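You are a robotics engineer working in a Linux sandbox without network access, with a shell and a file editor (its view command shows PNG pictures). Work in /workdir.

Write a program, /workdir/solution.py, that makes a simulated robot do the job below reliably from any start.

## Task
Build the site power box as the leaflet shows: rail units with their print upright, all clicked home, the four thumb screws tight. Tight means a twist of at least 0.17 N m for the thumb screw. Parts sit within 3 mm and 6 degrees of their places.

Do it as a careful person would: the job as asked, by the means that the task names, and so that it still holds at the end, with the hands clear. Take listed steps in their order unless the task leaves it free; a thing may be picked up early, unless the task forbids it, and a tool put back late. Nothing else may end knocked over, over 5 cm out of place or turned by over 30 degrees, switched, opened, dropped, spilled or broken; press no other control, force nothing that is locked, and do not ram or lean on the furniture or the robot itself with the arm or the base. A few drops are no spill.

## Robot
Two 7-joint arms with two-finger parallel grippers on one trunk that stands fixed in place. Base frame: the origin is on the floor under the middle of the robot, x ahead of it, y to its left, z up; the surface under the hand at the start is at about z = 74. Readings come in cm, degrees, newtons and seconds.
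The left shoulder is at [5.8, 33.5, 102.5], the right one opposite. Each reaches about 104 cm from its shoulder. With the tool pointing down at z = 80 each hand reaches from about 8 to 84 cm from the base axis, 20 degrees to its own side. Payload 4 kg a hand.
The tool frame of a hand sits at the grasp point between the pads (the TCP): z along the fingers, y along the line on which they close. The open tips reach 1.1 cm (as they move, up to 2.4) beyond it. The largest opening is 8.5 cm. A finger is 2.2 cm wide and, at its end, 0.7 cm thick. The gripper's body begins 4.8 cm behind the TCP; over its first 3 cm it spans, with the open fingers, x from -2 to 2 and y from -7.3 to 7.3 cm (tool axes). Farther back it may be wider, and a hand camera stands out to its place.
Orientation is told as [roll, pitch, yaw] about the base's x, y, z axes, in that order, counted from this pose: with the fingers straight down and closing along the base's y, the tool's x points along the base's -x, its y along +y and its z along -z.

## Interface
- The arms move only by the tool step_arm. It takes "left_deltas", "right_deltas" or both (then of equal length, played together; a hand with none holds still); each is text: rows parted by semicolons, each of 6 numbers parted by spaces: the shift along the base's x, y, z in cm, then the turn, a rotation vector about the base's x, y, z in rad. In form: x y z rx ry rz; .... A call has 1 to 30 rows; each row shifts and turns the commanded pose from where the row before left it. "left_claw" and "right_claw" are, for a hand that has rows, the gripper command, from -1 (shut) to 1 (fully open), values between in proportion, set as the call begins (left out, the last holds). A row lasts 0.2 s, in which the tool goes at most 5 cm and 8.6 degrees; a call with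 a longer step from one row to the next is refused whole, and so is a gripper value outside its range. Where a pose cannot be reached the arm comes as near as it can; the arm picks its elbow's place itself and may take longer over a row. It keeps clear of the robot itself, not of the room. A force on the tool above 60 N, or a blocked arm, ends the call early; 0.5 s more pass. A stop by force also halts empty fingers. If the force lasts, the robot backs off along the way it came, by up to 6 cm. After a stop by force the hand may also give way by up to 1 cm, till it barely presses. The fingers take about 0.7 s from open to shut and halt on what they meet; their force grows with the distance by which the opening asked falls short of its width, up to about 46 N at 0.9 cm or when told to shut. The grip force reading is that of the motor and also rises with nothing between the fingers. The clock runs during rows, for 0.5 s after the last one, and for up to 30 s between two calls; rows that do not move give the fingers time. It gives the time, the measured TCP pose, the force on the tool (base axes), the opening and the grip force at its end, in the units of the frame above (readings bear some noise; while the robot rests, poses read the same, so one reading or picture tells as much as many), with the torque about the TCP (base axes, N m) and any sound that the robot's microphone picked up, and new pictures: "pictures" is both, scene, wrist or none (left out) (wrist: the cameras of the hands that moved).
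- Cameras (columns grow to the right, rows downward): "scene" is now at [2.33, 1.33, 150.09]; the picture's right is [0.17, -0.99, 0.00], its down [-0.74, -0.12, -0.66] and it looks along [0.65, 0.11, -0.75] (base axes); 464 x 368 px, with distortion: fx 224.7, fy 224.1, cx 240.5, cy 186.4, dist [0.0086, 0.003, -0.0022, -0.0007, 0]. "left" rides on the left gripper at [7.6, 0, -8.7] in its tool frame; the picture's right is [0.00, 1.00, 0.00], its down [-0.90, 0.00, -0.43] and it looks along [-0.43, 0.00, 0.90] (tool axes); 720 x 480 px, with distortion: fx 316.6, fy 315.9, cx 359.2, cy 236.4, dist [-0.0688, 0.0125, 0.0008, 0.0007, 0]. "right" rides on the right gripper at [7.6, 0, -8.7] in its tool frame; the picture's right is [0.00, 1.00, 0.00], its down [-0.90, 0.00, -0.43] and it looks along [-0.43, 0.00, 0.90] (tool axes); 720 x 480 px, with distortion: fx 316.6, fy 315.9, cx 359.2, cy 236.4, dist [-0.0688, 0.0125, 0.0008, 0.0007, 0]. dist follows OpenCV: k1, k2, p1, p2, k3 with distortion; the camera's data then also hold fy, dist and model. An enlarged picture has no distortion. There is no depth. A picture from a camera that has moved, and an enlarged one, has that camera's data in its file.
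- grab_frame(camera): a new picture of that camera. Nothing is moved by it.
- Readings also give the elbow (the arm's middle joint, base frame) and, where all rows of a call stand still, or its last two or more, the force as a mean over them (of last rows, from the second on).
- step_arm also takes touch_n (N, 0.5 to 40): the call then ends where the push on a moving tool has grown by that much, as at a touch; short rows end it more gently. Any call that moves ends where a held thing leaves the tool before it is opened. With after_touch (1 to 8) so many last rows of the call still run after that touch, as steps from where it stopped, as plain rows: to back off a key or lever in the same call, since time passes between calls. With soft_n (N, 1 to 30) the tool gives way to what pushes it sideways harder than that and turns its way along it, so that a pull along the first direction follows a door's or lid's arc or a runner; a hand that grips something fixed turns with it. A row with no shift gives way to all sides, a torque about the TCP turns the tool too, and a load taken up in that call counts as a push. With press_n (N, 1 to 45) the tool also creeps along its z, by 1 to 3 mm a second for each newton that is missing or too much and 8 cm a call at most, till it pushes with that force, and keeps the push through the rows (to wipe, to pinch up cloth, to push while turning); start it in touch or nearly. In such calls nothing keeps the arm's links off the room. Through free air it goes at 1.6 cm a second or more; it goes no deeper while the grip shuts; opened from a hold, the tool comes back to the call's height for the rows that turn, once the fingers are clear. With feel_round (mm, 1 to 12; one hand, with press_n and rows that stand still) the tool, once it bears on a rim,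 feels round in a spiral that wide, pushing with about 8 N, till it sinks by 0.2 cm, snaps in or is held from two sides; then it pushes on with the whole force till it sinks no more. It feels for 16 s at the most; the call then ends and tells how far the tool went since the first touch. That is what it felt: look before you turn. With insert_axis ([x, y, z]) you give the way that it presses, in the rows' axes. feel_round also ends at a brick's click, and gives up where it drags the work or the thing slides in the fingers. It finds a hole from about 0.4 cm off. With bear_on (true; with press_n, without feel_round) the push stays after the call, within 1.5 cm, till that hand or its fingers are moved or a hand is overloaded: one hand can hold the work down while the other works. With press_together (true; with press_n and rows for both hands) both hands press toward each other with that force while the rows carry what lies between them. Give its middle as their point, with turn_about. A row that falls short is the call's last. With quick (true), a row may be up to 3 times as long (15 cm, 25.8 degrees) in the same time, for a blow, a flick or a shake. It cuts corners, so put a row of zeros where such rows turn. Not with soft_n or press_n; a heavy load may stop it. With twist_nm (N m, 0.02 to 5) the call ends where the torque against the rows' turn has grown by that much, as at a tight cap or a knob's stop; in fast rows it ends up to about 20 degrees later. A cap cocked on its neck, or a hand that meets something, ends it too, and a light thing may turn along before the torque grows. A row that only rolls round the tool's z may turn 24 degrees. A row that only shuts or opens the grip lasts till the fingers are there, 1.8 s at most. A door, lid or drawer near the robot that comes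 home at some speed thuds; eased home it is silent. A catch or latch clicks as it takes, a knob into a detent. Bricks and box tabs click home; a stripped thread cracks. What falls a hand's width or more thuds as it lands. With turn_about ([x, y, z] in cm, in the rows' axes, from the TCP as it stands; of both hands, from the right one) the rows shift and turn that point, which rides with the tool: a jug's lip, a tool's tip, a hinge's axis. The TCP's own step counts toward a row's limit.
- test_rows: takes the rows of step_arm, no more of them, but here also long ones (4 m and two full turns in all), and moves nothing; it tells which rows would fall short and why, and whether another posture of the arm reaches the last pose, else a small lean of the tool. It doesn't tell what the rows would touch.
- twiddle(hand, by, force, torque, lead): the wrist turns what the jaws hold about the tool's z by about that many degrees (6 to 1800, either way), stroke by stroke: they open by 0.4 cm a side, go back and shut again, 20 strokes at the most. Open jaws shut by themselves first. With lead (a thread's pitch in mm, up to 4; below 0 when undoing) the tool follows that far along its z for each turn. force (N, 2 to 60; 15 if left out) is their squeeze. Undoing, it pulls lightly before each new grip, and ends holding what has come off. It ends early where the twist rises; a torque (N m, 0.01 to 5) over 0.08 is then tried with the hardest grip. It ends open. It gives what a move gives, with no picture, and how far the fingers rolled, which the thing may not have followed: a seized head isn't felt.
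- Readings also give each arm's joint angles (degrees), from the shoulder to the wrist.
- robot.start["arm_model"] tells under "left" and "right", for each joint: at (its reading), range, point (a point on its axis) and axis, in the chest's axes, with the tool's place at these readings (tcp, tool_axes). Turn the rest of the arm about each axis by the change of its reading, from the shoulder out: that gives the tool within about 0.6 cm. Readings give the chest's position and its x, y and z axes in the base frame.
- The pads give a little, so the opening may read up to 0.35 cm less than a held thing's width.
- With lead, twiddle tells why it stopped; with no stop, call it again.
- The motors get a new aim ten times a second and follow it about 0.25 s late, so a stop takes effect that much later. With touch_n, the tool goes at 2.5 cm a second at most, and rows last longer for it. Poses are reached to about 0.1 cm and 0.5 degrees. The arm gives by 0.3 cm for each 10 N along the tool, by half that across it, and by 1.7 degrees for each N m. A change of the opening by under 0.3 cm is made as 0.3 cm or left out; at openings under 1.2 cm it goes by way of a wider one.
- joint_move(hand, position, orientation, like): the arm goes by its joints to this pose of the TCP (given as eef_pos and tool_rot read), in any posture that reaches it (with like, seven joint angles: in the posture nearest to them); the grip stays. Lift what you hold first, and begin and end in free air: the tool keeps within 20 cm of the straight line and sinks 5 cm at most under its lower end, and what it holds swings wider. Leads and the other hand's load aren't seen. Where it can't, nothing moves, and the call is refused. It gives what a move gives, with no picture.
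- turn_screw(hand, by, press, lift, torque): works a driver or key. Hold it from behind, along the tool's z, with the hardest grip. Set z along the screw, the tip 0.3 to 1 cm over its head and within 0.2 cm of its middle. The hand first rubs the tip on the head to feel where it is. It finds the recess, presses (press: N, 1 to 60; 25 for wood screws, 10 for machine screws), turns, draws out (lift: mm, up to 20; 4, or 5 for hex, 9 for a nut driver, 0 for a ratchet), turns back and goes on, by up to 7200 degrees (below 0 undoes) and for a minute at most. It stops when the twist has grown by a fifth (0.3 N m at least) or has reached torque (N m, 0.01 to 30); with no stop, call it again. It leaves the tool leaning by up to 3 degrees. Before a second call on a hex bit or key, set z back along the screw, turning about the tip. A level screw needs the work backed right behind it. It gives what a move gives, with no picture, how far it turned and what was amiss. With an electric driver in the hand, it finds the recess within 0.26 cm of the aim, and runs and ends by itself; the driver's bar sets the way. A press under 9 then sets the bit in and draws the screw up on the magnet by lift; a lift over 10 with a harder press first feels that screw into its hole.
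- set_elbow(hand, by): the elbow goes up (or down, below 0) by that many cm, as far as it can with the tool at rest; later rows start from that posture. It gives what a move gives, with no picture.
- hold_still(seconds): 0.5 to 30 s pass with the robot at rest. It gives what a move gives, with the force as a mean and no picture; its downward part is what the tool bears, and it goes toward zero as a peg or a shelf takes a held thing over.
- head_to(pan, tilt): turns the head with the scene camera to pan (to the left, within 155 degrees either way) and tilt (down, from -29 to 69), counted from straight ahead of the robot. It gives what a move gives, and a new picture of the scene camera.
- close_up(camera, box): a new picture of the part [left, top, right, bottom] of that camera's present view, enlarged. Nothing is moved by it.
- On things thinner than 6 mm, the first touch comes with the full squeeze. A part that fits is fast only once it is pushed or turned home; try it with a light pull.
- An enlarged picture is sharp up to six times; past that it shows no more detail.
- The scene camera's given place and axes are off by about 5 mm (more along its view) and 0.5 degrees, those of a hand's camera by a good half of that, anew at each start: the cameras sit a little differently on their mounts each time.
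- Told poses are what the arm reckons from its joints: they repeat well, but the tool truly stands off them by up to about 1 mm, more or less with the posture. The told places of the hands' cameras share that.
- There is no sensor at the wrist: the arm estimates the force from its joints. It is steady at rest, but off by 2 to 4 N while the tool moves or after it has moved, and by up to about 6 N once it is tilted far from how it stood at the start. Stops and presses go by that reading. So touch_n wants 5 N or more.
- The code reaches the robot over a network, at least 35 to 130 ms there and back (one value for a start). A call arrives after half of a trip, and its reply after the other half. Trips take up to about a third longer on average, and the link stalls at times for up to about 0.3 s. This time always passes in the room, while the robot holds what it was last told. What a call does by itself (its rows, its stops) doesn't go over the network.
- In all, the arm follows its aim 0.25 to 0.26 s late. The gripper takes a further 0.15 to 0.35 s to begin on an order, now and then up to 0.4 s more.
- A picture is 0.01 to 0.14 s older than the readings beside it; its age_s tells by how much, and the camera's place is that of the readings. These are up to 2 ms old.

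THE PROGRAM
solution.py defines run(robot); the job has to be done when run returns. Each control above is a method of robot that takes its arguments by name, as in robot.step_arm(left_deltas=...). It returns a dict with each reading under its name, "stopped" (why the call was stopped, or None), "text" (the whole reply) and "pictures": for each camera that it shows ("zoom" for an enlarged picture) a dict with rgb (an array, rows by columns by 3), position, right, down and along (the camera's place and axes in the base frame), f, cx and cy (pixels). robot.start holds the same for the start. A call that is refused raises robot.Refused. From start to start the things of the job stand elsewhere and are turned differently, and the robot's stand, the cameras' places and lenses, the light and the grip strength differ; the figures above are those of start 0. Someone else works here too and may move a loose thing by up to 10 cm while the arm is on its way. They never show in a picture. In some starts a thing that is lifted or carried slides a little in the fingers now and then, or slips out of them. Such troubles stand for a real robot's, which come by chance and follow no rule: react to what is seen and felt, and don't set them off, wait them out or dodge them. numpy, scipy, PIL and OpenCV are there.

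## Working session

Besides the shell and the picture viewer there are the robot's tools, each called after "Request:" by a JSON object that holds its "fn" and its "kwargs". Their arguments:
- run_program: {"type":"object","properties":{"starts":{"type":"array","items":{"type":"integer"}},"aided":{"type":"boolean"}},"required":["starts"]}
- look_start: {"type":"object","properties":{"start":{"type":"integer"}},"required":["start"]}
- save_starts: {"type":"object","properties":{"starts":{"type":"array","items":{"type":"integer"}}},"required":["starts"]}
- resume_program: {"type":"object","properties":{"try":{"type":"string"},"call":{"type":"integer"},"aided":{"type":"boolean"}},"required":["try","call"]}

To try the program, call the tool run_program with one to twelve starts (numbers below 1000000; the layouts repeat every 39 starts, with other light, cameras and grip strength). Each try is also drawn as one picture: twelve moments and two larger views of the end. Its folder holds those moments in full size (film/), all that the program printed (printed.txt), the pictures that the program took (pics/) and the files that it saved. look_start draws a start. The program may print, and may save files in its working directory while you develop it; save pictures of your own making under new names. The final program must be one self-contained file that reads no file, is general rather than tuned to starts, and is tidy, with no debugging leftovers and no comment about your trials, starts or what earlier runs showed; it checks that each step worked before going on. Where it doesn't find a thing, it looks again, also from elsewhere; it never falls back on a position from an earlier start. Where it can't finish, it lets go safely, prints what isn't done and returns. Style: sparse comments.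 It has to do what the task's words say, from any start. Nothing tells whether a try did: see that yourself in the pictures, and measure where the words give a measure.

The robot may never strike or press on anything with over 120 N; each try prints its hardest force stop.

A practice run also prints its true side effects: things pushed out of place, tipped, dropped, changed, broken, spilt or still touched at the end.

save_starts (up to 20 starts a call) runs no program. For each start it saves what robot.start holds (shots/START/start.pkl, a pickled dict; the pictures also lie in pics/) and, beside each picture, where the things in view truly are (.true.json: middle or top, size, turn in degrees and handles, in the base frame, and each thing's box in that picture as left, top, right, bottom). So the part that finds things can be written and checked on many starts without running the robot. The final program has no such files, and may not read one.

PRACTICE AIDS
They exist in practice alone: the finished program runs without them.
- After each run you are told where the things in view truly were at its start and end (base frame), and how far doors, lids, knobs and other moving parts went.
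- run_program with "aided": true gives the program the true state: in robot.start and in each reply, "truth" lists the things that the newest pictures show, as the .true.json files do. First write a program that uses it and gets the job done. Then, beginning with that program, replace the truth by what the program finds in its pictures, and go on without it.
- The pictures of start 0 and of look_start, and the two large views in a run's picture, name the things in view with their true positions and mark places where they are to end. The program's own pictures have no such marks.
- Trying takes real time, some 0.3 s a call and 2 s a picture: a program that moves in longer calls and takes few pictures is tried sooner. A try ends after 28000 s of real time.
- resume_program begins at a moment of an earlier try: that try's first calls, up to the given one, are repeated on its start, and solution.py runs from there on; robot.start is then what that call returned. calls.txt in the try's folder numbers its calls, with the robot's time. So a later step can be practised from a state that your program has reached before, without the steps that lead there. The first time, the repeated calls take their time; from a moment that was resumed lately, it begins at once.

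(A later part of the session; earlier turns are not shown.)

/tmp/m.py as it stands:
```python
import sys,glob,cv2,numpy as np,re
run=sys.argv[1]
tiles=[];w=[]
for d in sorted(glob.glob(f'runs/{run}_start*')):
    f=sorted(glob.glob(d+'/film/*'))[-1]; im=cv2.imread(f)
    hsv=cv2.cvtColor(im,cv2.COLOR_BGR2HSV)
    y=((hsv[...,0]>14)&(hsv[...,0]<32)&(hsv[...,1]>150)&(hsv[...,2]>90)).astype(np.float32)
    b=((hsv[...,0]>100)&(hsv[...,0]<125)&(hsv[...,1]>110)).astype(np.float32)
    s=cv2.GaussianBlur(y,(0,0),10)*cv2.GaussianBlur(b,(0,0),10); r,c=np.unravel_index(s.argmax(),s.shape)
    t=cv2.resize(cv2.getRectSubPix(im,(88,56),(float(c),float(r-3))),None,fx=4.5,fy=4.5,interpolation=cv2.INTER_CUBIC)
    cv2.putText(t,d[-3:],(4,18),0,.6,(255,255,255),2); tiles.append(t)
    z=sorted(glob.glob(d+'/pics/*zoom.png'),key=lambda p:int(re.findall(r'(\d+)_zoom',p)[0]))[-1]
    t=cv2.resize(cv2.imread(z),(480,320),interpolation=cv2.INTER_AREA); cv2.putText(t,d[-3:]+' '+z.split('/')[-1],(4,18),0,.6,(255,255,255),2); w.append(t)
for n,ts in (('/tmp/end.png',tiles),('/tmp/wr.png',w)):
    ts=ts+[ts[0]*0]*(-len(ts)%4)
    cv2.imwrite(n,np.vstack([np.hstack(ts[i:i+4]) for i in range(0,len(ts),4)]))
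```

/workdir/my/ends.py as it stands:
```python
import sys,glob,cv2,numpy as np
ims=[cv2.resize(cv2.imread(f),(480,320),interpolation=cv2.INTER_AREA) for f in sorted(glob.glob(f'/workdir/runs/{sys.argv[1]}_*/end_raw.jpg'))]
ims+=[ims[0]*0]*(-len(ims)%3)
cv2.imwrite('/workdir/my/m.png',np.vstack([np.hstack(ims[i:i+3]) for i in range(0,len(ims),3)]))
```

View /tmp/end.png

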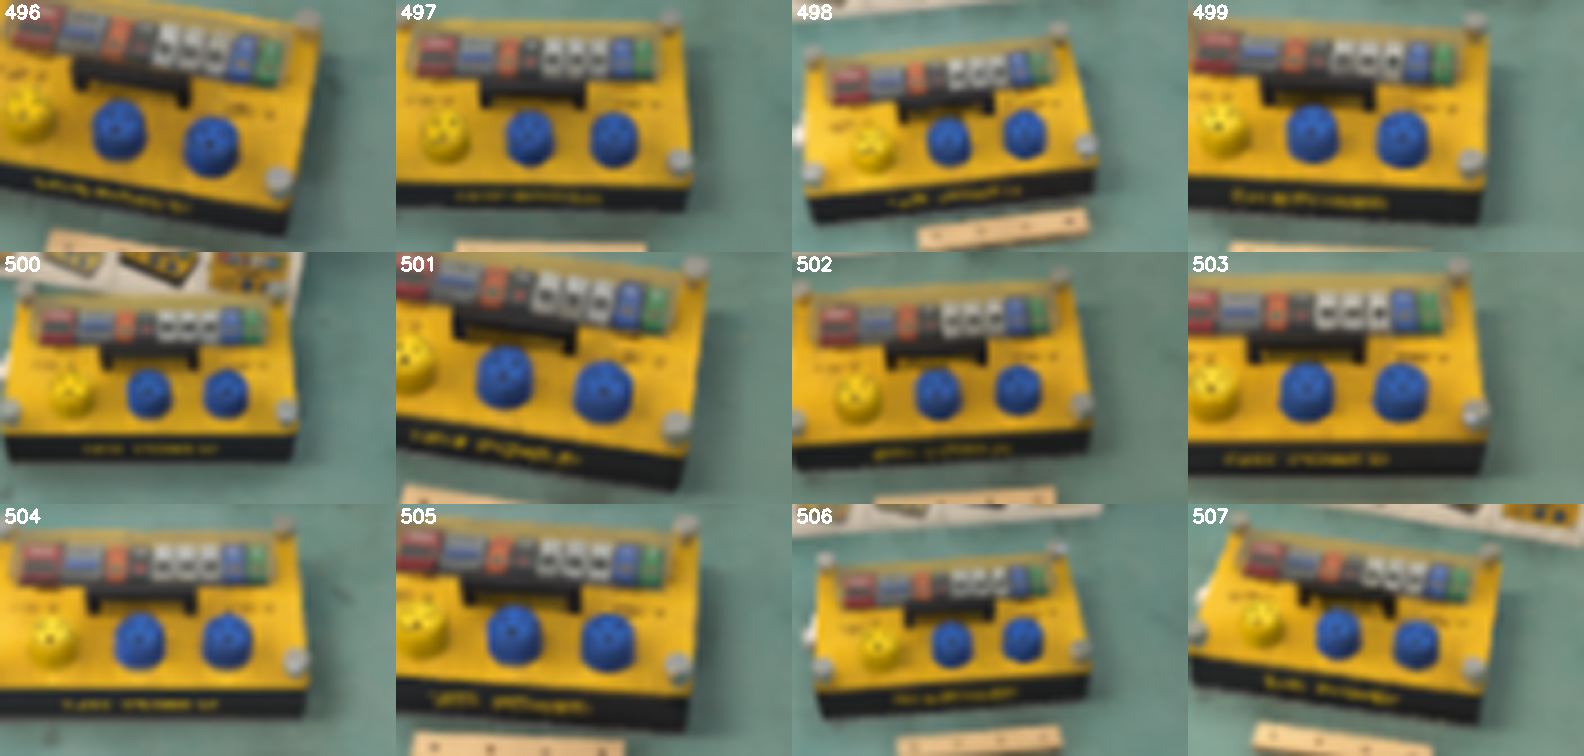

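View /tmp/wr.png

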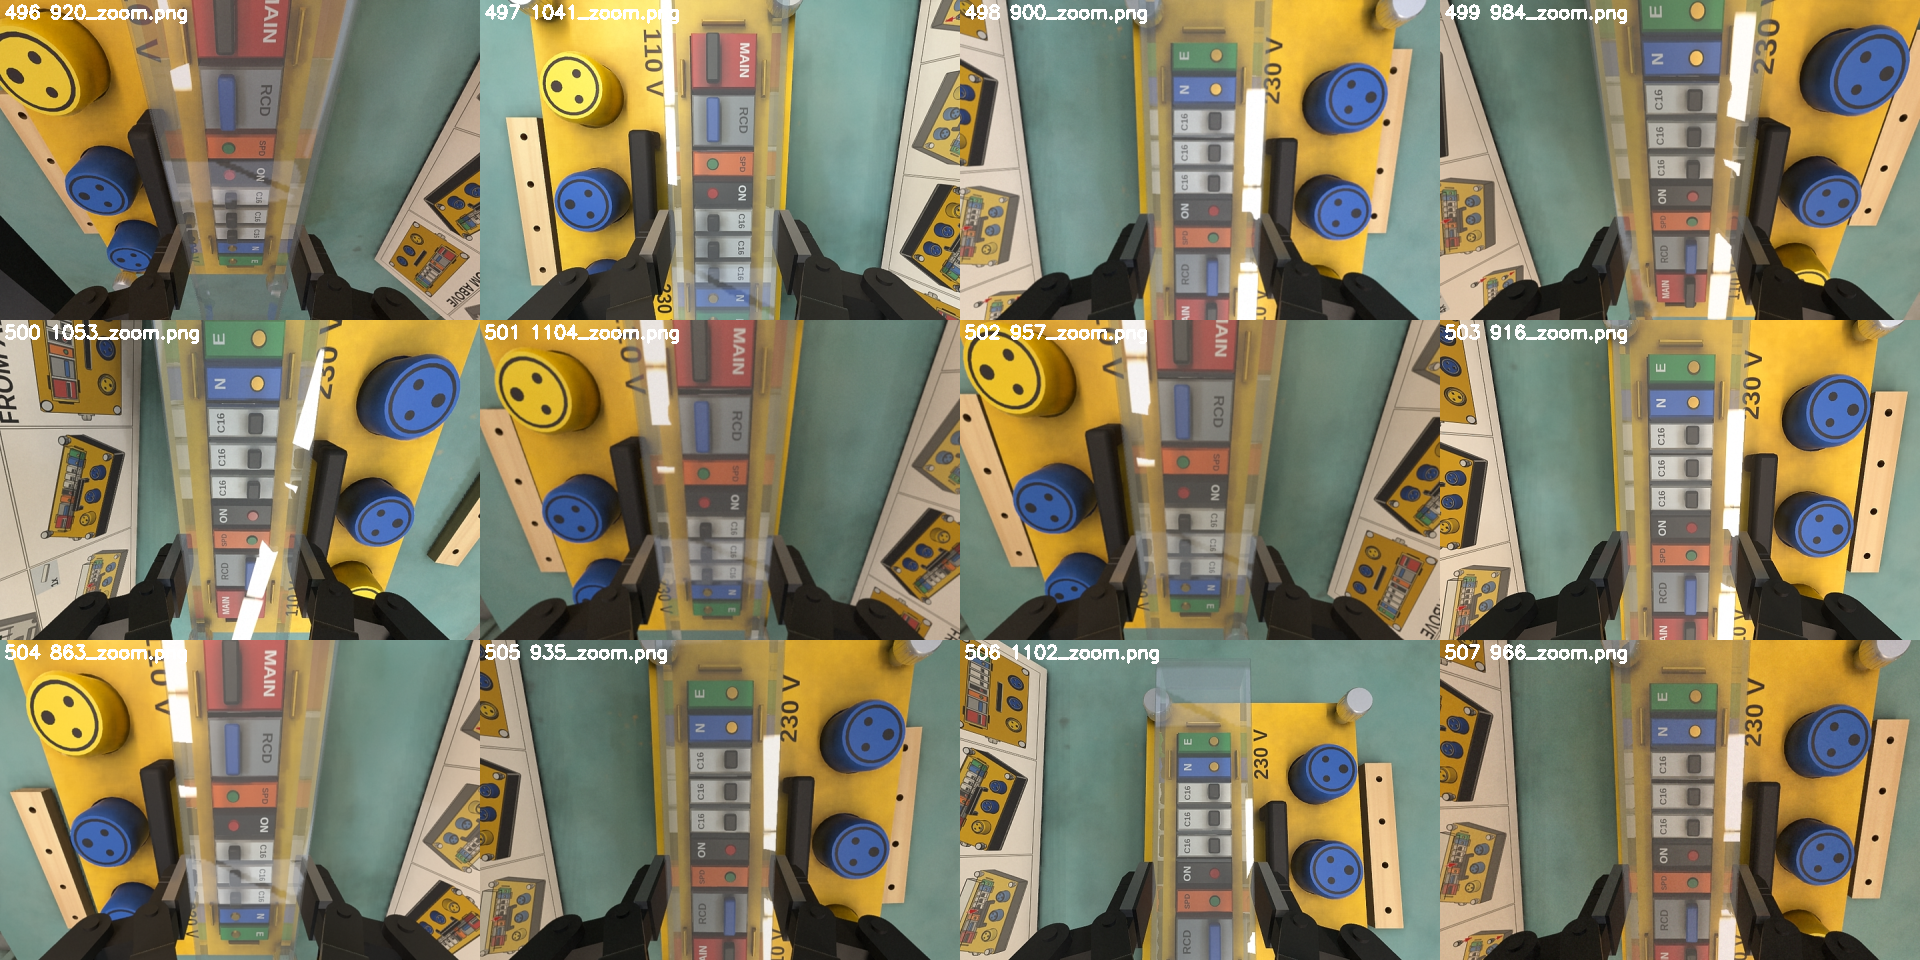

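```bash
cd /workdir && sed -i 's/(88,56),(float(c),float(r-3))),None,fx=4.5,fy=4.5/(116,72),(float(c-9),float(r-6))),None,fx=3,fy=3/' /tmp/m.py && cp /tmp/m.py my/ends.py && python /tmp/m.py 058; cmp solution.py my/solution_clean_058.py
```

```text
(no output)
```

View /tmp/end.png

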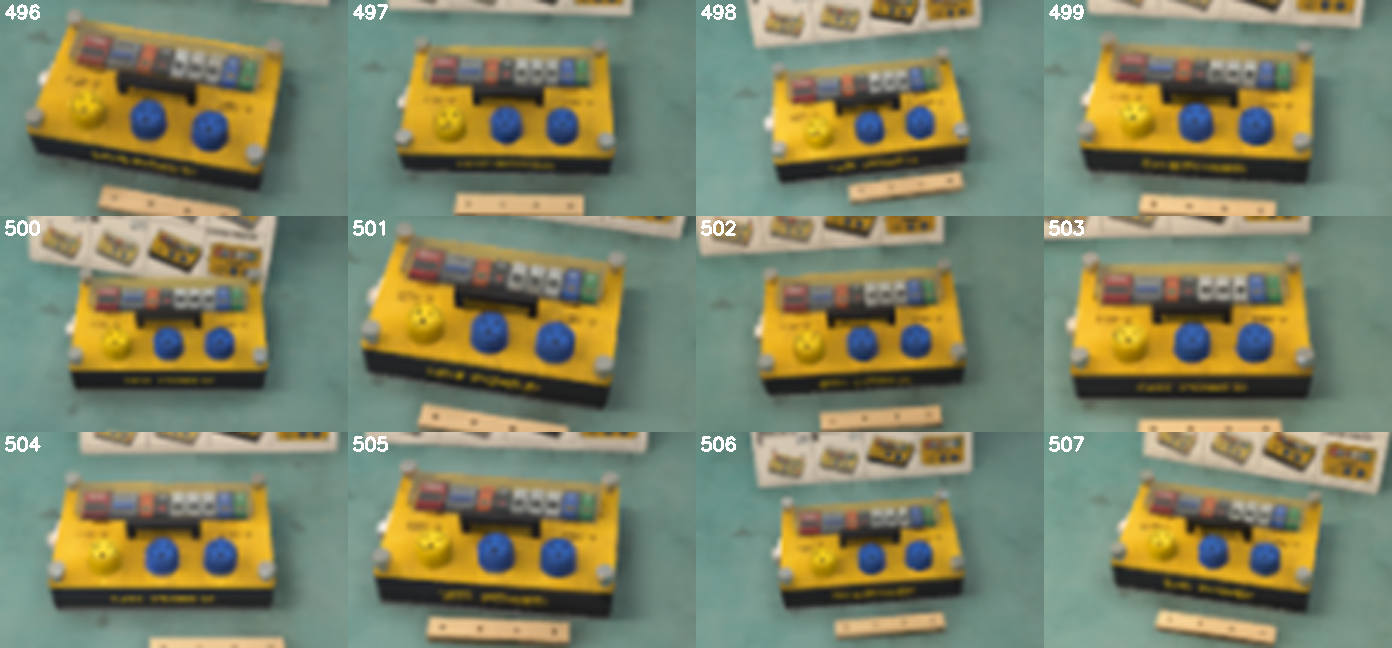

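```bash
cd /workdir; cat runs/058_*/printed.txt | grep -c "left the tool\|slipped"; grep -l "left the tool\|slipped" runs/058_*/printed.txt | wc -l
```

```text
27
7
```

Request:
{"fn": "run_program", "kwargs": {"starts": [508,509,510,511,512,513,514,515,516,517,518,519]}}

```text
start 508: the program ran to its end; ended at 1693 s after 818 calls; force stops 0; side effects: none; picture: runs/059_start508/film.png
truly, at the start (base frame, cm): power box case middle [58.5, 6.5, 76.7], turned -93.0 degrees; copper busbar middle [40.0, 5.0, 75.4], turned -90.0 degrees; cable gland middle [40.6, 16.9, 75.7], turned -126.0 degrees; power box cover middle [70.5, 50.6, 76.2], turned -100.0 degrees; main switch middle [75.3, -7.9, 75.8], turned -178.0 degrees; earth leakage trip middle [76.8, -19.6, 75.8], turned 16.0 degrees; surge arrester middle [68.4, -31.3, 74.9], turned -124.0 degrees; supply lamp middle [53.9, -34.4, 74.9], turned 83.0 degrees; circuit breaker middle [35.3, -8.0, 74.9], turned -179.0 degrees; circuit breaker middle [82.4, -34.8, 74.9], turned 133.0 degrees; circuit breaker middle [49.0, -48.5, 74.9], turned 111.0 degrees; neutral block middle [59.1, -14.7, 74.9], turned -84.0 degrees; earth block middle [68.4, -44.7, 74.9], turned 125.0 degrees; yellow site outlet middle [45.8, -14.1, 76.6], turned 176.0 degrees; blue site outlet middle [47.3, -22.4, 77.9], turned -83.0 degrees; blue site outlet middle [56.3, -23.9, 76.6], turned 135.0 degrees
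truly, at the end (base frame, cm): power box case middle [58.6, 6.5, 76.7], turned -93.0 degrees; copper busbar middle [57.8, 6.6, 76.0], turned 87.0 degrees; cable gland middle [59.3, 20.8, 77.7], turned -93.0 degrees; power box cover middle [58.6, 6.5, 81.0], turned -93.0 degrees; main switch middle [63.3, 16.0, 78.0], turned -93.0 degrees; earth leakage trip middle [63.1, 12.0, 78.0], turned -93.0 degrees; surge arrester middle [62.9, 8.9, 77.6], turned -93.0 degrees; supply lamp middle [62.8, 6.7, 77.6], turned -93.0 degrees; circuit breaker middle [62.4, 0.1, 78.0], turned -93.0 degrees; circuit breaker middle [62.6, 4.5, 78.0], turned -93.0 degrees; circuit breaker middle [62.5, 2.3, 78.0], turned -93.0 degrees; neutral block middle [62.3, -2.1, 77.6], turned -93.0 degrees; earth block middle [62.2, -4.3, 77.6], turned -93.0 degrees; yellow site outlet middle [53.6, 14.4, 78.5], turned -93.0 degrees; blue site outlet middle [53.2, 6.8, 78.5], turned -93.0 degrees; blue site outlet middle [52.7, -0.8, 78.5], turned -93.0 degrees
Mishap while fitting the circuit breaker: the right arm was interrupted: stopped in row 7 (right hand): the held thing left the tool; the commanded pose is now the measured one.
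Mishap while fitting the thumb screw: the left arm was interrupted: stopped in row 4 (left hand): the held thing left the tool; the commanded pose is now the measured one.
The power box is built.

start 509: the program ran to its end; ended at 1491 s after 714 calls; force stops 0; side effects: none; picture: runs/059_start509/film.png
truly, at the start (base frame, cm): power box case middle [55.9, -3.2, 76.7], turned -89.0 degrees; copper busbar middle [33.4, -30.3, 75.4], turned 92.0 degrees; cable gland middle [33.4, 3.8, 75.7], turned 146.0 degrees; power box cover middle [65.1, 34.9, 76.2], turned -161.0 degrees; main switch middle [57.8, -53.6, 75.8], turned -80.0 degrees; earth leakage trip middle [73.9, -32.1, 75.8], turned -97.0 degrees; surge arrester middle [67.7, -39.3, 77.0], turned -103.0 degrees; supply lamp middle [69.6, -48.4, 74.9], turned -170.0 degrees; circuit breaker middle [37.3, -54.0, 74.9], turned -20.0 degrees; circuit breaker middle [61.0, -24.5, 74.9], turned 97.0 degrees; circuit breaker middle [52.4, -30.2, 74.9], turned 45.0 degrees; neutral block middle [55.2, -40.4, 77.0], turned -69.0 degrees; earth block middle [46.9, -50.6, 74.9], turned -176.0 degrees; yellow site outlet middle [41.5, -21.4, 76.6], turned -20.0 degrees; blue site outlet middle [35.0, -11.0, 76.6], turned -65.0 degrees; blue site outlet middle [39.9, -37.8, 76.6], turned -85.0 degrees
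truly, at the end (base frame, cm): power box case middle [56.0, -3.1, 76.7], turned -89.0 degrees; copper busbar middle [55.3, -3.1, 76.0], turned 91.0 degrees; cable gland middle [55.7, 11.2, 77.7], turned 91.0 degrees; power box cover middle [56.0, -3.1, 81.0], turned -89.0 degrees; main switch middle [60.0, 6.7, 78.0], turned -89.0 degrees; earth leakage trip middle [60.1, 2.7, 78.0], turned -89.0 degrees; surge arrester middle [60.1, -0.4, 77.6], turned -89.0 degrees; supply lamp middle [60.2, -2.6, 77.6], turned -89.0 degrees; circuit breaker middle [60.2, -7.0, 78.0], turned -89.0 degrees; circuit breaker middle [60.2, -4.8, 78.0], turned -89.0 degrees; circuit breaker middle [60.3, -9.2, 78.0], turned -89.0 degrees; neutral block middle [60.3, -11.4, 77.6], turned -89.0 degrees; earth block middle [60.4, -13.6, 77.6], turned -89.0 degrees; yellow site outlet middle [50.4, 4.4, 78.5], turned -89.0 degrees; blue site outlet middle [50.6, -3.2, 78.5], turned -89.0 degrees; blue site outlet middle [50.7, -10.8, 78.5], turned -89.0 degrees
The power box is built.

start 510: the program ran to its end; ended at 1846 s after 884 calls; force stops 0; side effects: none; picture: runs/059_start510/film.png
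truly, at the start (base frame, cm): power box case middle [62.7, 13.7, 76.7], turned -90.0 degrees; copper busbar middle [38.5, 6.7, 75.4], turned 61.0 degrees; cable gland middle [48.5, 24.1, 75.7], turned -86.0 degrees; power box cover middle [64.5, 50.0, 76.2], turned 83.0 degrees; main switch middle [66.6, -5.5, 77.4], turned -80.0 degrees; earth leakage trip middle [73.9, -35.0, 75.8], turned 54.0 degrees; surge arrester middle [70.9, -23.0, 74.9], turned -15.0 degrees; supply lamp middle [60.4, -31.6, 74.9], turned 147.0 degrees; circuit breaker middle [55.8, -6.5, 77.4], turned -98.0 degrees; circuit breaker middle [51.5, -43.5, 74.9], turned 104.0 degrees; circuit breaker middle [80.8, -36.1, 74.9], turned 7.0 degrees; neutral block middle [56.2, -14.9, 74.9], turned 21.0 degrees; earth block middle [49.7, -30.5, 74.9], turned 27.0 degrees; yellow site outlet middle [42.3, -7.8, 76.6], turned 74.0 degrees; blue site outlet middle [43.5, -17.9, 76.6], turned 147.0 degrees; blue site outlet middle [38.8, -33.8, 76.6], turned -63.0 degrees
truly, at the end (base frame, cm): power box case middle [62.9, 13.7, 76.7], turned -90.0 degrees; copper busbar middle [62.2, 13.7, 76.0], turned -90.0 degrees; cable gland middle [62.8, 27.9, 77.7], turned -90.0 degrees; power box cover middle [62.9, 13.6, 81.0], turned -89.0 degrees; main switch middle [67.0, 23.4, 78.0], turned -90.0 degrees; earth leakage trip middle [67.0, 19.4, 78.0], turned -90.0 degrees; surge arrester middle [67.1, 16.3, 77.6], turned -90.0 degrees; supply lamp middle [67.1, 14.1, 77.6], turned -90.0 degrees; circuit breaker middle [67.1, 11.9, 78.0], turned -90.0 degrees; circuit breaker middle [67.1, 9.7, 78.0], turned -90.0 degrees; circuit breaker middle [67.1, 7.5, 78.0], turned -90.0 degrees; neutral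 block middle [67.1, 5.3, 77.6], turned -90.0 degrees; earth block middle [67.1, 3.1, 77.6], turned -90.0 degrees; yellow site outlet middle [57.4, 21.2, 78.5], turned -90.0 degrees; blue site outlet middle [57.5, 13.6, 78.5], turned -90.0 degrees; blue site outlet middle [57.5, 6.0, 78.5], turned -90.0 degrees
Mishap while fitting the neutral block: the right arm was interrupted: stopped in row 5 (right hand): the held thing left the tool; the commanded pose is now the measured one.
Mishap while fitting the neutral block: the fingers met something at the neutral block.
Mishap while fitting the window: the left arm was interrupted: stopped in row 7 (left hand): the held thing left the tool; the commanded pose is now the measured one.
The power box is built.

start 511: the program ran to its end; ended at 1998 s after 967 calls; force stops 0; side effects: none; picture: runs/059_start511/film.png
truly, at the start (base frame, cm): power box case middle [65.0, 15.0, 76.7], turned -90.0 degrees; copper busbar middle [45.0, 15.0, 75.4], turned -90.0 degrees; cable gland middle [82.0, 12.8, 75.7], turned -11.0 degrees; power box cover middle [67.1, 54.4, 76.2], turned -101.0 degrees; main switch middle [70.5, -9.8, 75.8], turned 29.0 degrees; earth leakage trip middle [84.8, -14.4, 75.8], turned 2.0 degrees; surge arrester middle [71.8, -22.1, 74.9], turned 102.0 degrees; supply lamp middle [69.7, -32.0, 74.9], turned 19.0 degrees; circuit breaker middle [42.6, -10.5, 74.9], turned 2.0 degrees; circuit breaker middle [79.6, -2.0, 74.9], turned 172.0 degrees; circuit breaker middle [47.1, -0.1, 74.9], turned 73.0 degrees; neutral block middle [49.0, -15.3, 74.9], turned 168.0 degrees; earth block middle [56.6, -25.5, 74.9], turned 73.0 degrees; yellow site outlet middle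 [59.1, -13.7, 76.6], turned -125.0 degrees; blue site outlet middle [44.5, -36.9, 76.6], turned 89.0 degrees; blue site outlet middle [46.9, -26.6, 76.6], turned -21.0 degrees
truly, at the end (base frame, cm): power box case middle [65.1, 14.9, 76.7], turned -90.0 degrees; copper busbar middle [64.5, 14.9, 76.0], turned 90.0 degrees; cable gland middle [65.1, 29.2, 77.7], turned -90.0 degrees; power box cover middle [65.2, 14.9, 81.0], turned -90.0 degrees; main switch middle [69.4, 24.6, 78.0], turned -90.0 degrees; earth leakage trip middle [69.4, 20.6, 78.0], turned -90.0 degrees; surge arrester middle [69.4, 17.5, 77.6], turned -91.0 degrees; supply lamp middle [69.3, 15.3, 77.6], turned -91.0 degrees; circuit breaker middle [69.3, 10.9, 78.0], turned -90.0 degrees; circuit breaker middle [69.3, 8.7, 78.0], turned -90.0 degrees; circuit breaker middle [69.3, 13.1, 78.0], turned -90.0 degrees; neutral block middle [69.3, 6.5, 77.6], turned -90.0 degrees; earth block middle [69.3, 4.3, 77.6], turned -90.0 degrees; yellow site outlet middle [59.8, 22.5, 78.5], turned -90.0 degrees; blue site outlet middle [59.7, 14.9, 78.5], turned -90.0 degrees; blue site outlet middle [59.7, 7.3, 78.5], turned -90.0 degrees
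Mishap while fitting the circuit breaker: the left arm was interrupted: stopped in row 6 (left hand): the held thing left the tool; the commanded pose is now the measured one.
The power box is built.

start 512: the program ran to its end; ended at 1881 s after 887 calls; force stops 0; side effects: none; picture: runs/059_start512/film.png
truly, at the start (base frame, cm): power box case middle [65.0, 10.0, 76.7], turned -90.0 degrees; copper busbar middle [47.9, 18.5, 75.4], turned 50.0 degrees; cable gland middle [52.7, 33.4, 75.7], turned 149.0 degrees; power box cover middle [73.7, 51.6, 76.2], turned -167.0 degrees; main switch middle [80.5, -41.0, 75.8], turned -122.0 degrees; earth leakage trip middle [69.2, -19.4, 75.8], turned 66.0 degrees; surge arrester middle [83.2, -22.1, 74.9], turned 64.0 degrees; supply lamp middle [72.6, -31.2, 77.0], turned -105.0 degrees; circuit breaker middle [63.9, -8.6, 77.4], turned -107.0 degrees; circuit breaker middle [61.4, -38.7, 74.9], turned -123.0 degrees; circuit breaker middle [80.6, -10.5, 74.9], turned -21.0 degrees; neutral block middle [57.8, -15.5, 74.9], turned -100.0 degrees; earth block middle [58.2, -24.1, 74.9], turned 101.0 degrees; yellow site outlet middle [46.1, -11.3, 76.6], turned -41.0 degrees; blue site outlet middle [46.7, -41.2, 76.6], turned 44.0 degrees; blue site outlet middle [46.2, -27.6, 76.6], turned -143.0 degrees
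truly, at the end (base frame, cm): power box case middle [65.2, 10.1, 76.7], turned -90.0 degrees; copper busbar middle [64.6, 10.1, 76.0], turned -90.0 degrees; cable gland middle [65.4, 24.4, 77.7], turned 90.0 degrees; power box cover middle [65.3, 10.1, 81.0], turned -90.0 degrees; main switch middle [69.5, 19.8, 78.0], turned -90.0 degrees; earth leakage trip middle [69.5, 15.8, 78.0], turned -90.0 degrees; surge arrester middle [69.4, 12.7, 77.6], turned -90.0 degrees; supply lamp middle [69.4, 10.5, 77.6], turned -90.0 degrees; circuit breaker middle [69.4, 8.3, 78.0], turned -90.0 degrees; circuit breaker middle [69.4, 6.1, 78.0], turned -91.0 degrees; circuit breaker middle [69.4, 3.9, 78.0], turned -90.0 degrees; neutral block middle [69.4, 1.7, 77.6], turned -90.0 degrees; earth block middle [69.4, -0.5, 77.6], turned -90.0 degrees; yellow site outlet middle [59.9, 17.7, 78.5], turned -90.0 degrees; blue site outlet middle [59.8, 2.5, 78.5], turned -90.0 degrees; blue site outlet middle [59.8, 10.1, 78.5], turned -90.0 degrees
Mishap while fitting the surge arrester: the fingers met something at the surge arrester.
Mishap while fitting the circuit breaker: the left arm was interrupted: stopped in row 6 (left hand): the held thing left the tool; the commanded pose is now the measured one.
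Mishap while fitting the neutral block: the right arm was interrupted: stopped in row 5 (right hand): the held thing left the tool; the commanded pose is now the measured one.
Mishap while fitting the neutral block: the fingers did not close on the neutral block.
Mishap while fitting the earth block: the right arm was interrupted: stopped in row 6 (right hand): the held thing left the tool; the commanded pose is now the measured one.
The power box is built.

start 513: the program ran to its end; ended at 1535 s after 826 calls; force stops 0; side effects: power outlet2 on the floor; picture: runs/059_start513/film.png
truly, at the start (base frame, cm): power box case middle [64.4, -2.7, 76.7], turned -89.0 degrees; copper busbar middle [44.2, 4.1, 75.4], turned -113.0 degrees; cable gland middle [48.9, 20.2, 75.7], turned 165.0 degrees; power box cover middle [68.3, 33.2, 76.2], turned -104.0 degrees; main switch middle [60.7, -49.3, 75.8], turned -18.0 degrees; earth leakage trip middle [62.9, -31.6, 75.8], turned -178.0 degrees; surge arrester middle [71.2, -44.5, 74.9], turned -4.0 degrees; supply lamp middle [84.8, -42.4, 74.9], turned -67.0 degrees; circuit breaker middle [60.0, -21.4, 77.4], turned -84.0 degrees; circuit breaker middle [55.3, -25.2, 77.4], turned -90.0 degrees; circuit breaker middle [75.5, -25.9, 74.9], turned -163.0 degrees; neutral block middle [46.3, -44.5, 74.9], turned -60.0 degrees; earth block middle [56.9, -41.1, 74.9], turned -98.0 degrees; yellow site outlet middle [79.8, -15.8, 76.6], turned 180.0 degrees; blue site outlet middle [47.0, -13.7, 76.6], turned -36.0 degrees; blue site outlet middle [45.0, -27.0, 77.9], turned -76.0 degrees
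truly, at the end (base frame, cm): power box case middle [64.4, -2.7, 76.7], turned -89.0 degrees; copper busbar middle [63.8, -2.7, 76.0], turned -89.0 degrees; cable gland middle [64.1, 11.6, 77.7], turned -88.0 degrees; power box cover middle [68.3, 33.2, 76.2], turned -104.0 degrees; main switch middle [68.4, 7.1, 78.0], turned -89.0 degrees; earth leakage trip middle [68.5, 3.1, 78.0], turned -88.0 degrees; surge arrester middle [68.6, 0.0, 77.6], turned -89.0 degrees; supply lamp middle [68.6, -2.2, 77.6], turned -89.0 degrees; circuit breaker middle [68.7, -6.6, 78.0], turned -89.0 degrees; circuit breaker middle [68.7, -4.4, 78.0], turned -88.0 degrees; circuit breaker middle [68.8, -8.8, 78.0], turned -89.0 degrees; neutral block middle [68.8, -11.0, 77.6], turned -89.0 degrees; earth block middle [68.9, -13.2, 77.6], turned -89.0 degrees; yellow site outlet middle [58.9, 4.8, 78.5], turned -89.0 degrees; blue site outlet middle [59.0, -2.8, 78.5], turned -89.0 degrees; blue site outlet middle [-31.7, -95.4, 2.6], turned -17.0 degrees
Mishap while fitting the busbar: the busbar does not go into its place.
Mishap while fitting the surge arrester: the right arm was interrupted: stopped in row 15 (right hand): the held thing left the tool; the commanded pose is now the measured one.
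Mishap while fitting the surge arrester: the right arm was interrupted: stopped in row 22 (right hand): the held thing left the tool; the commanded pose is now the measured one.
Mishap while fitting the circuit breaker: the right arm was interrupted: stopped in row 7 (right hand): the held thing left the tool; the commanded pose is now the measured one.
Mishap while fitting the circuit breaker: the right arm was interrupted: its load slipped.
Mishap while fitting the blue outlet: the right arm was interrupted: stopped in row 5 (right hand): the held thing left the tool; the commanded pose is now the measured one.
Mishap while fitting the blue outlet: the blue outlet is not to be seen.
Mishap while fitting the blue outlet: the blue outlet is not to be seen.
Mishap while fitting the blue outlet: the blue outlet is not to be seen.
Mishap while fitting the blue outlet: the blue outlet is not to be seen.
Mishap while fitting the blue outlet: the blue outlet is not to be seen.
Stopped: the blue outlet is not to be seen.
Not done: blue outlet not fitted, cover not fitted, thumb screw not tight, thumb screw not tight, thumb screw not tight, thumb screw not tight, window not fitted

start 514: the program ran to its end; ended at 1661 s after 814 calls; force stops 0; side effects: none; picture: runs/059_start514/film.png
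truly, at the start (base frame, cm): power box case middle [56.7, -3.0, 76.7], turned -85.0 degrees; copper busbar middle [34.6, -5.6, 75.4], turned -89.0 degrees; cable gland middle [33.0, 13.9, 75.7], turned 178.0 degrees; power box cover middle [58.7, 31.0, 76.2], turned 3.0 degrees; main switch middle [65.3, -24.3, 75.8], turned 64.0 degrees; earth leakage trip middle [49.5, -37.1, 75.8], turned 64.0 degrees; surge arrester middle [66.3, -54.1, 74.9], turned -112.0 degrees; supply lamp middle [59.4, -33.8, 74.9], turned -162.0 degrees; circuit breaker middle [50.7, -26.2, 77.4], turned -84.0 degrees; circuit breaker middle [68.4, -33.5, 74.9], turned -88.0 degrees; circuit breaker middle [36.1, -41.2, 74.9], turned 160.0 degrees; neutral block middle [65.3, -43.0, 74.9], turned 95.0 degrees; earth block middle [41.0, -25.2, 74.9], turned -180.0 degrees; yellow site outlet middle [32.8, -22.9, 76.6], turned -103.0 degrees; blue site outlet middle [36.0, -52.9, 76.6], turned -92.0 degrees; blue site outlet middle [46.3, -56.8, 76.6], turned -73.0 degrees
truly, at the end (base frame, cm): power box case middle [56.8, -2.9, 76.7], turned -86.0 degrees; copper busbar middle [56.2, -2.9, 76.0], turned 94.0 degrees; cable gland middle [55.9, 11.4, 77.7], turned 94.0 degrees; power box cover middle [56.9, -2.9, 81.0], turned -86.0 degrees; main switch middle [60.4, 7.1, 78.0], turned -86.0 degrees; earth leakage trip middle [60.6, 3.1, 78.0], turned -86.0 degrees; surge arrester middle [60.9, 0.0, 77.6], turned -86.0 degrees; supply lamp middle [61.0, -2.2, 77.6], turned -86.0 degrees; circuit breaker middle [61.2, -4.4, 78.0], turned -86.0 degrees; circuit breaker middle [61.3, -6.6, 78.0], turned -86.0 degrees; circuit breaker middle [61.5, -8.8, 78.0], turned -86.0 degrees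; neutral block middle [61.6, -11.0, 77.6], turned -86.0 degrees; earth block middle [61.8, -13.2, 77.6], turned -86.0 degrees; yellow site outlet middle [50.9, 4.3, 78.5], turned -86.0 degrees; blue site outlet middle [52.0, -10.8, 78.5], turned -86.0 degrees; blue site outlet middle [51.5, -3.2, 78.5], turned -86.0 degrees
The power box is built.

start 515: the program ran to its end; ended at 1822 s after 882 calls; force stops 0; side effects: none; picture: runs/059_start515/film.png
truly, at the start (base frame, cm): power box case middle [54.3, 15.2, 76.7], turned -90.0 degrees; copper busbar middle [37.3, 6.5, 75.4], turned 94.0 degrees; cable gland middle [35.9, 36.7, 75.7], turned 95.0 degrees; power box cover middle [68.8, 58.4, 76.2], turned 143.0 degrees; main switch middle [69.0, 22.6, 75.8], turned -142.0 degrees; earth leakage trip middle [74.8, -18.1, 75.8], turned 20.0 degrees; surge arrester middle [66.7, -6.4, 74.9], turned -36.0 degrees; supply lamp middle [57.0, -27.3, 74.9], turned -172.0 degrees; circuit breaker middle [42.4, -19.7, 74.9], turned 117.0 degrees; circuit breaker middle [42.0, -12.5, 74.9], turned 95.0 degrees; circuit breaker middle [54.4, -12.5, 74.9], turned 174.0 degrees; neutral block middle [74.5, -29.5, 74.9], turned -163.0 degrees; earth block middle [46.6, -27.7, 74.9], turned 82.0 degrees; yellow site outlet middle [44.7, -4.4, 76.6], turned -10.0 degrees; blue site outlet middle [46.6, -36.6, 76.6], turned 0.0 degrees; blue site outlet middle [36.5, -30.5, 76.6], turned -23.0 degrees
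truly, at the end (base frame, cm): power box case middle [54.5, 15.4, 76.7], turned -90.0 degrees; copper busbar middle [53.9, 15.4, 76.0], turned -90.0 degrees; cable gland middle [54.6, 29.7, 77.7], turned 90.0 degrees; power box cover middle [54.6, 15.4, 81.0], turned -90.0 degrees; main switch middle [58.7, 25.1, 78.0], turned -90.0 degrees; earth leakage trip middle [58.7, 21.1, 78.0], turned -90.0 degrees; surge arrester middle [58.7, 18.0, 77.6], turned -90.0 degrees; supply lamp middle [58.7, 15.8, 77.6], turned -90.0 degrees; circuit breaker middle [58.7, 11.4, 78.0], turned -90.0 degrees; circuit breaker middle [58.7, 13.6, 78.0], turned -90.0 degrees; circuit breaker middle [58.7, 9.2, 78.0], turned -90.0 degrees; neutral block middle [58.7, 7.0, 77.6], turned -90.0 degrees; earth block middle [58.7, 4.8, 77.6], turned -90.0 degrees; yellow site outlet middle [49.1, 23.0, 78.5], turned -90.0 degrees; blue site outlet middle [49.1, 15.4, 78.5], turned -90.0 degrees; blue site outlet middle [49.1, 7.8, 78.5], turned -90.0 degrees
Mishap while fitting the main switch: the left arm was interrupted: stopped in row 4 (left hand): the held thing left the tool; the commanded pose is now the measured one.
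Mishap while fitting the neutral block: the right arm was interrupted: stopped in row 14 (right hand): the held thing left the tool; the commanded pose is now the measured one.
The power box is built.

start 516: the program ran to its end; ended at 1744 s after 830 calls; force stops 0; side effects: none; picture: runs/059_start516/film.png
truly, at the start (base frame, cm): power box case middle [61.1, 9.8, 76.7], turned -89.0 degrees; copper busbar middle [47.9, 21.4, 75.4], turned 97.0 degrees; cable gland middle [41.0, 27.8, 75.7], turned -48.0 degrees; power box cover middle [63.2, 41.5, 76.2], turned -88.0 degrees; main switch middle [64.8, -10.8, 77.4], turned -79.0 degrees; earth leakage trip middle [61.1, -25.4, 75.8], turned 64.0 degrees; surge arrester middle [55.2, -42.4, 74.9], turned 65.0 degrees; supply lamp middle [80.1, -35.2, 74.9], turned -65.0 degrees; circuit breaker middle [48.6, -2.2, 77.4], turned -1.0 degrees; circuit breaker middle [65.9, -18.9, 74.9], turned 82.0 degrees; circuit breaker middle [53.5, -11.1, 74.9], turned 100.0 degrees; neutral block middle [84.6, -15.7, 74.9], turned -144.0 degrees; earth block middle [68.5, -42.9, 74.9], turned -138.0 degrees; yellow site outlet middle [50.6, -17.9, 76.6], turned -166.0 degrees; blue site outlet middle [41.1, -18.1, 76.6], turned 61.0 degrees; blue site outlet middle [40.2, -33.0, 76.6], turned -111.0 degrees
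truly, at the end (base frame, cm): power box case middle [61.3, 9.9, 76.7], turned -89.0 degrees; copper busbar middle [60.6, 9.9, 76.0], turned -89.0 degrees; cable gland middle [61.1, 24.1, 77.7], turned -89.0 degrees; power box cover middle [61.3, 9.9, 81.0], turned -89.0 degrees; main switch middle [65.4, 19.6, 78.0], turned -89.0 degrees; earth leakage trip middle [65.4, 15.6, 78.0], turned -89.0 degrees; surge arrester middle [65.4, 12.5, 77.6], turned -89.0 degrees; supply lamp middle [65.5, 10.3, 77.6], turned -89.0 degrees; circuit breaker middle [65.5, 8.1, 78.0], turned -89.0 degrees; circuit breaker middle [65.6, 3.7, 78.0], turned -90.0 degrees; circuit breaker middle [65.5, 5.9, 78.0], turned -89.0 degrees; neutral block middle [65.6, 1.5, 77.6], turned -89.0 degrees; earth block middle [65.6, -0.7, 77.6], turned -89.0 degrees; yellow site outlet middle [55.8, 17.4, 78.5], turned -89.0 degrees; blue site outlet middle [56.0, 2.2, 78.5], turned -89.0 degrees; blue site outlet middle [55.9, 9.8, 78.5], turned -89.0 degrees
Mishap while fitting the circuit breaker: the right arm was interrupted: its load slipped.
Mishap while fitting the earth block: the right arm was interrupted: stopped in row 6 (right hand): the held thing left the tool; the commanded pose is now the measured one.
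Mishap while fitting the thumb screw: the right arm was interrupted: stopped in row 30 (right hand): the held thing left the tool; the commanded pose is now the measured one.
Mishap while fitting the thumb screw: the left arm was interrupted: stopped in row 13 (left hand): the held thing left the tool; the commanded pose is now the measured one.
The power box is built.

start 517: the program ran to its end; ended at 1618 s after 756 calls; force stops 0; side effects: none; picture: runs/059_start517/film.png
truly, at the start (base frame, cm): power box case middle [60.1, 1.6, 76.7], turned 91.0 degrees; copper busbar middle [33.7, 0.7, 75.4], turned 104.0 degrees; cable gland middle [35.3, 43.6, 75.7], turned 8.0 degrees; power box cover middle [58.3, 41.7, 76.2], turned 87.0 degrees; main switch middle [35.8, -29.5, 75.8], turned 176.0 degrees; earth leakage trip middle [36.1, -19.6, 75.8], turned 86.0 degrees; surge arrester middle [71.0, -49.8, 74.9], turned 167.0 degrees; supply lamp middle [65.0, -35.8, 74.9], turned -171.0 degrees; circuit breaker middle [53.2, -16.7, 77.4], turned -85.0 degrees; circuit breaker middle [61.8, -26.8, 77.4], turned -61.0 degrees; circuit breaker middle [49.3, -55.2, 74.9], turned -12.0 degrees; neutral block middle [54.7, -36.1, 74.9], turned 13.0 degrees; earth block middle [73.9, -18.5, 74.9], turned -75.0 degrees; yellow site outlet middle [45.8, -31.8, 76.6], turned -78.0 degrees; blue site outlet middle [38.8, -46.0, 76.6], turned -4.0 degrees; blue site outlet middle [35.7, -38.7, 77.9], turned -92.0 degrees
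truly, at the end (base frame, cm): power box case middle [60.2, 1.6, 76.7], turned 90.0 degrees; copper busbar middle [60.9, 1.7, 76.0], turned 90.0 degrees; cable gland middle [60.2, -12.7, 77.7], turned 90.0 degrees; power box cover middle [60.2, 1.6, 81.0], turned 90.0 degrees; main switch middle [56.0, -8.1, 78.0], turned 90.0 degrees; earth leakage trip middle [56.0, -4.1, 78.0], turned 90.0 degrees; surge arrester middle [56.0, -1.0, 77.6], turned 90.0 degrees; supply lamp middle [56.0, 1.2, 77.6], turned 90.0 degrees; circuit breaker middle [56.0, 3.4, 78.0], turned 90.0 degrees; circuit breaker middle [56.0, 5.6, 78.0], turned 90.0 degrees; circuit breaker middle [55.9, 7.8, 78.0], turned 90.0 degrees; neutral block middle [55.9, 10.0, 77.6], turned 90.0 degrees; earth block middle [55.9, 12.2, 77.6], turned 90.0 degrees; yellow site outlet middle [65.6, -6.0, 78.5], turned 90.0 degrees; blue site outlet middle [65.5, 9.2, 78.5], turned 90.0 degrees; blue site outlet middle [65.6, 1.6, 78.5], turned 90.0 degrees
The power box is built.

start 518: the program ran to its end; ended at 1717 s after 810 calls; force stops 0; side effects: none; picture: runs/059_start518/film.png
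truly, at the start (base frame, cm): power box case middle [60.0, -5.0, 76.7], turned -90.0 degrees; copper busbar middle [38.1, -8.2, 75.4], turned -79.0 degrees; cable gland middle [34.3, 23.2, 75.7], turned 146.0 degrees; power box cover middle [65.2, 33.1, 76.2], turned -88.0 degrees; main switch middle [53.7, -45.8, 75.8], turned -58.0 degrees; earth leakage trip middle [67.0, -33.0, 77.4], turned -90.0 degrees; surge arrester middle [79.1, -33.9, 74.9], turned 71.0 degrees; supply lamp middle [50.1, -56.8, 74.9], turned 4.0 degrees; circuit breaker middle [61.0, -53.8, 74.9], turned 107.0 degrees; circuit breaker middle [63.6, -24.9, 74.9], turned -120.0 degrees; circuit breaker middle [60.9, -37.6, 74.9], turned 80.0 degrees; neutral block middle [73.6, -47.4, 74.9], turned -112.0 degrees; earth block middle [39.6, -27.9, 74.9], turned 8.0 degrees; yellow site outlet middle [50.3, -25.6, 76.6], turned 0.0 degrees; blue site outlet middle [49.3, -34.5, 76.6], turned -175.0 degrees; blue site outlet middle [41.1, -46.7, 76.6], turned -42.0 degrees
truly, at the end (base frame, cm): power box case middle [60.1, -4.9, 76.7], turned -90.0 degrees; copper busbar middle [59.4, -4.9, 76.0], turned 90.0 degrees; cable gland middle [60.1, 9.5, 77.7], turned 90.0 degrees; power box cover middle [60.1, -4.9, 81.0], turned -90.0 degrees; main switch middle [64.3, 4.8, 78.0], turned -90.0 degrees; earth leakage trip middle [64.3, 0.8, 78.0], turned -90.0 degrees; surge arrester middle [64.3, -2.3, 77.6], turned -90.0 degrees; supply lamp middle [64.3, -4.5, 77.6], turned -90.0 degrees; circuit breaker middle [64.3, -11.1, 78.0], turned -90.0 degrees; circuit breaker middle [64.3, -6.7, 78.0], turned -90.0 degrees; circuit breaker middle [64.3, -8.9, 78.0], turned -90.0 degrees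; neutral block middle [64.3, -13.3, 77.6], turned -90.0 degrees; earth block middle [64.3, -15.5, 77.6], turned -90.0 degrees; yellow site outlet middle [54.7, 2.7, 78.5], turned -90.0 degrees; blue site outlet middle [54.7, -4.9, 78.5], turned -90.0 degrees; blue site outlet middle [54.7, -12.5, 78.5], turned -90.0 degrees
Mishap while fitting the yellow outlet: the fingers did not close on the yellow outlet.
Mishap while fitting the thumb screw: the right arm finds no way.
The power box is built.

start 519: the program ran to its end; ended at 1635 s after 788 calls; force stops 0; side effects: none; picture: runs/059_start519/film.png
truly, at the start (base frame, cm): power box case middle [64.9, -8.4, 76.7], turned -90.0 degrees; copper busbar middle [46.7, -7.1, 75.4], turned -90.0 degrees; cable gland middle [68.4, 15.9, 75.7], turned 160.0 degrees; power box cover middle [78.4, 31.8, 76.2], turned -4.0 degrees; main switch middle [49.8, -44.5, 75.8], turned -102.0 degrees; earth leakage trip middle [47.7, -33.9, 75.8], turned 170.0 degrees; surge arrester middle [83.3, -33.5, 77.0], turned -60.0 degrees; supply lamp middle [83.9, -47.8, 74.9], turned -103.0 degrees; circuit breaker middle [49.3, -58.0, 74.9], turned -114.0 degrees; circuit breaker middle [79.9, -15.1, 74.9], turned -161.0 degrees; circuit breaker middle [59.0, -34.9, 77.4], turned 151.0 degrees; neutral block middle [69.5, -37.1, 74.9], turned 78.0 degrees; earth block middle [62.0, -46.8, 77.0], turned -93.0 degrees; yellow site outlet middle [50.8, -24.3, 77.9], turned -88.0 degrees; blue site outlet middle [60.1, -55.7, 76.6], turned -72.0 degrees; blue site outlet middle [69.7, -56.1, 76.6], turned -30.0 degrees
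truly, at the end (base frame, cm): power box case middle [65.0, -8.3, 76.7], turned -90.0 degrees; copper busbar middle [64.2, -8.4, 76.0], turned 90.0 degrees; cable gland middle [65.0, 6.0, 77.7], turned -90.0 degrees; power box cover middle [65.0, -8.4, 81.0], turned -90.0 degrees; main switch middle [69.2, 1.3, 78.0], turned -90.0 degrees; earth leakage trip middle [69.2, -2.7, 78.0], turned -90.0 degrees; surge arrester middle [69.2, -5.8, 77.6], turned -90.0 degrees; supply lamp middle [69.2, -8.0, 77.6], turned -90.0 degrees; circuit breaker middle [69.1, -12.4, 78.0], turned -91.0 degrees; circuit breaker middle [69.1, -14.6, 78.0], turned -90.0 degrees; circuit breaker middle [69.1, -10.2, 78.0], turned -90.0 degrees; neutral block middle [69.1, -16.8, 77.6], turned -90.0 degrees; earth block middle [69.1, -19.0, 77.6], turned -90.0 degrees; yellow site outlet middle [59.6, -0.7, 78.5], turned -90.0 degrees; blue site outlet middle [59.6, -8.3, 78.5], turned -90.0 degrees; blue site outlet middle [59.5, -15.9, 78.5], turned -90.0 degrees
Mishap while fitting the main switch: the fingers did not close on the main switch.
The power box is built.
```

```bash
cd /workdir && cmp solution.py my/solution_clean_058.py && echo same && python my/ends.py 059; ls runs | tail -15; wc solution.py
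```

```text
same
058_start505
058_start506
058_start507
059_start508
059_start509
059_start510
059_start511
059_start512
059_start513
059_start514
059_start515
059_start516
059_start517
059_start518
059_start519
  2513  16541 138282 solution.py
```

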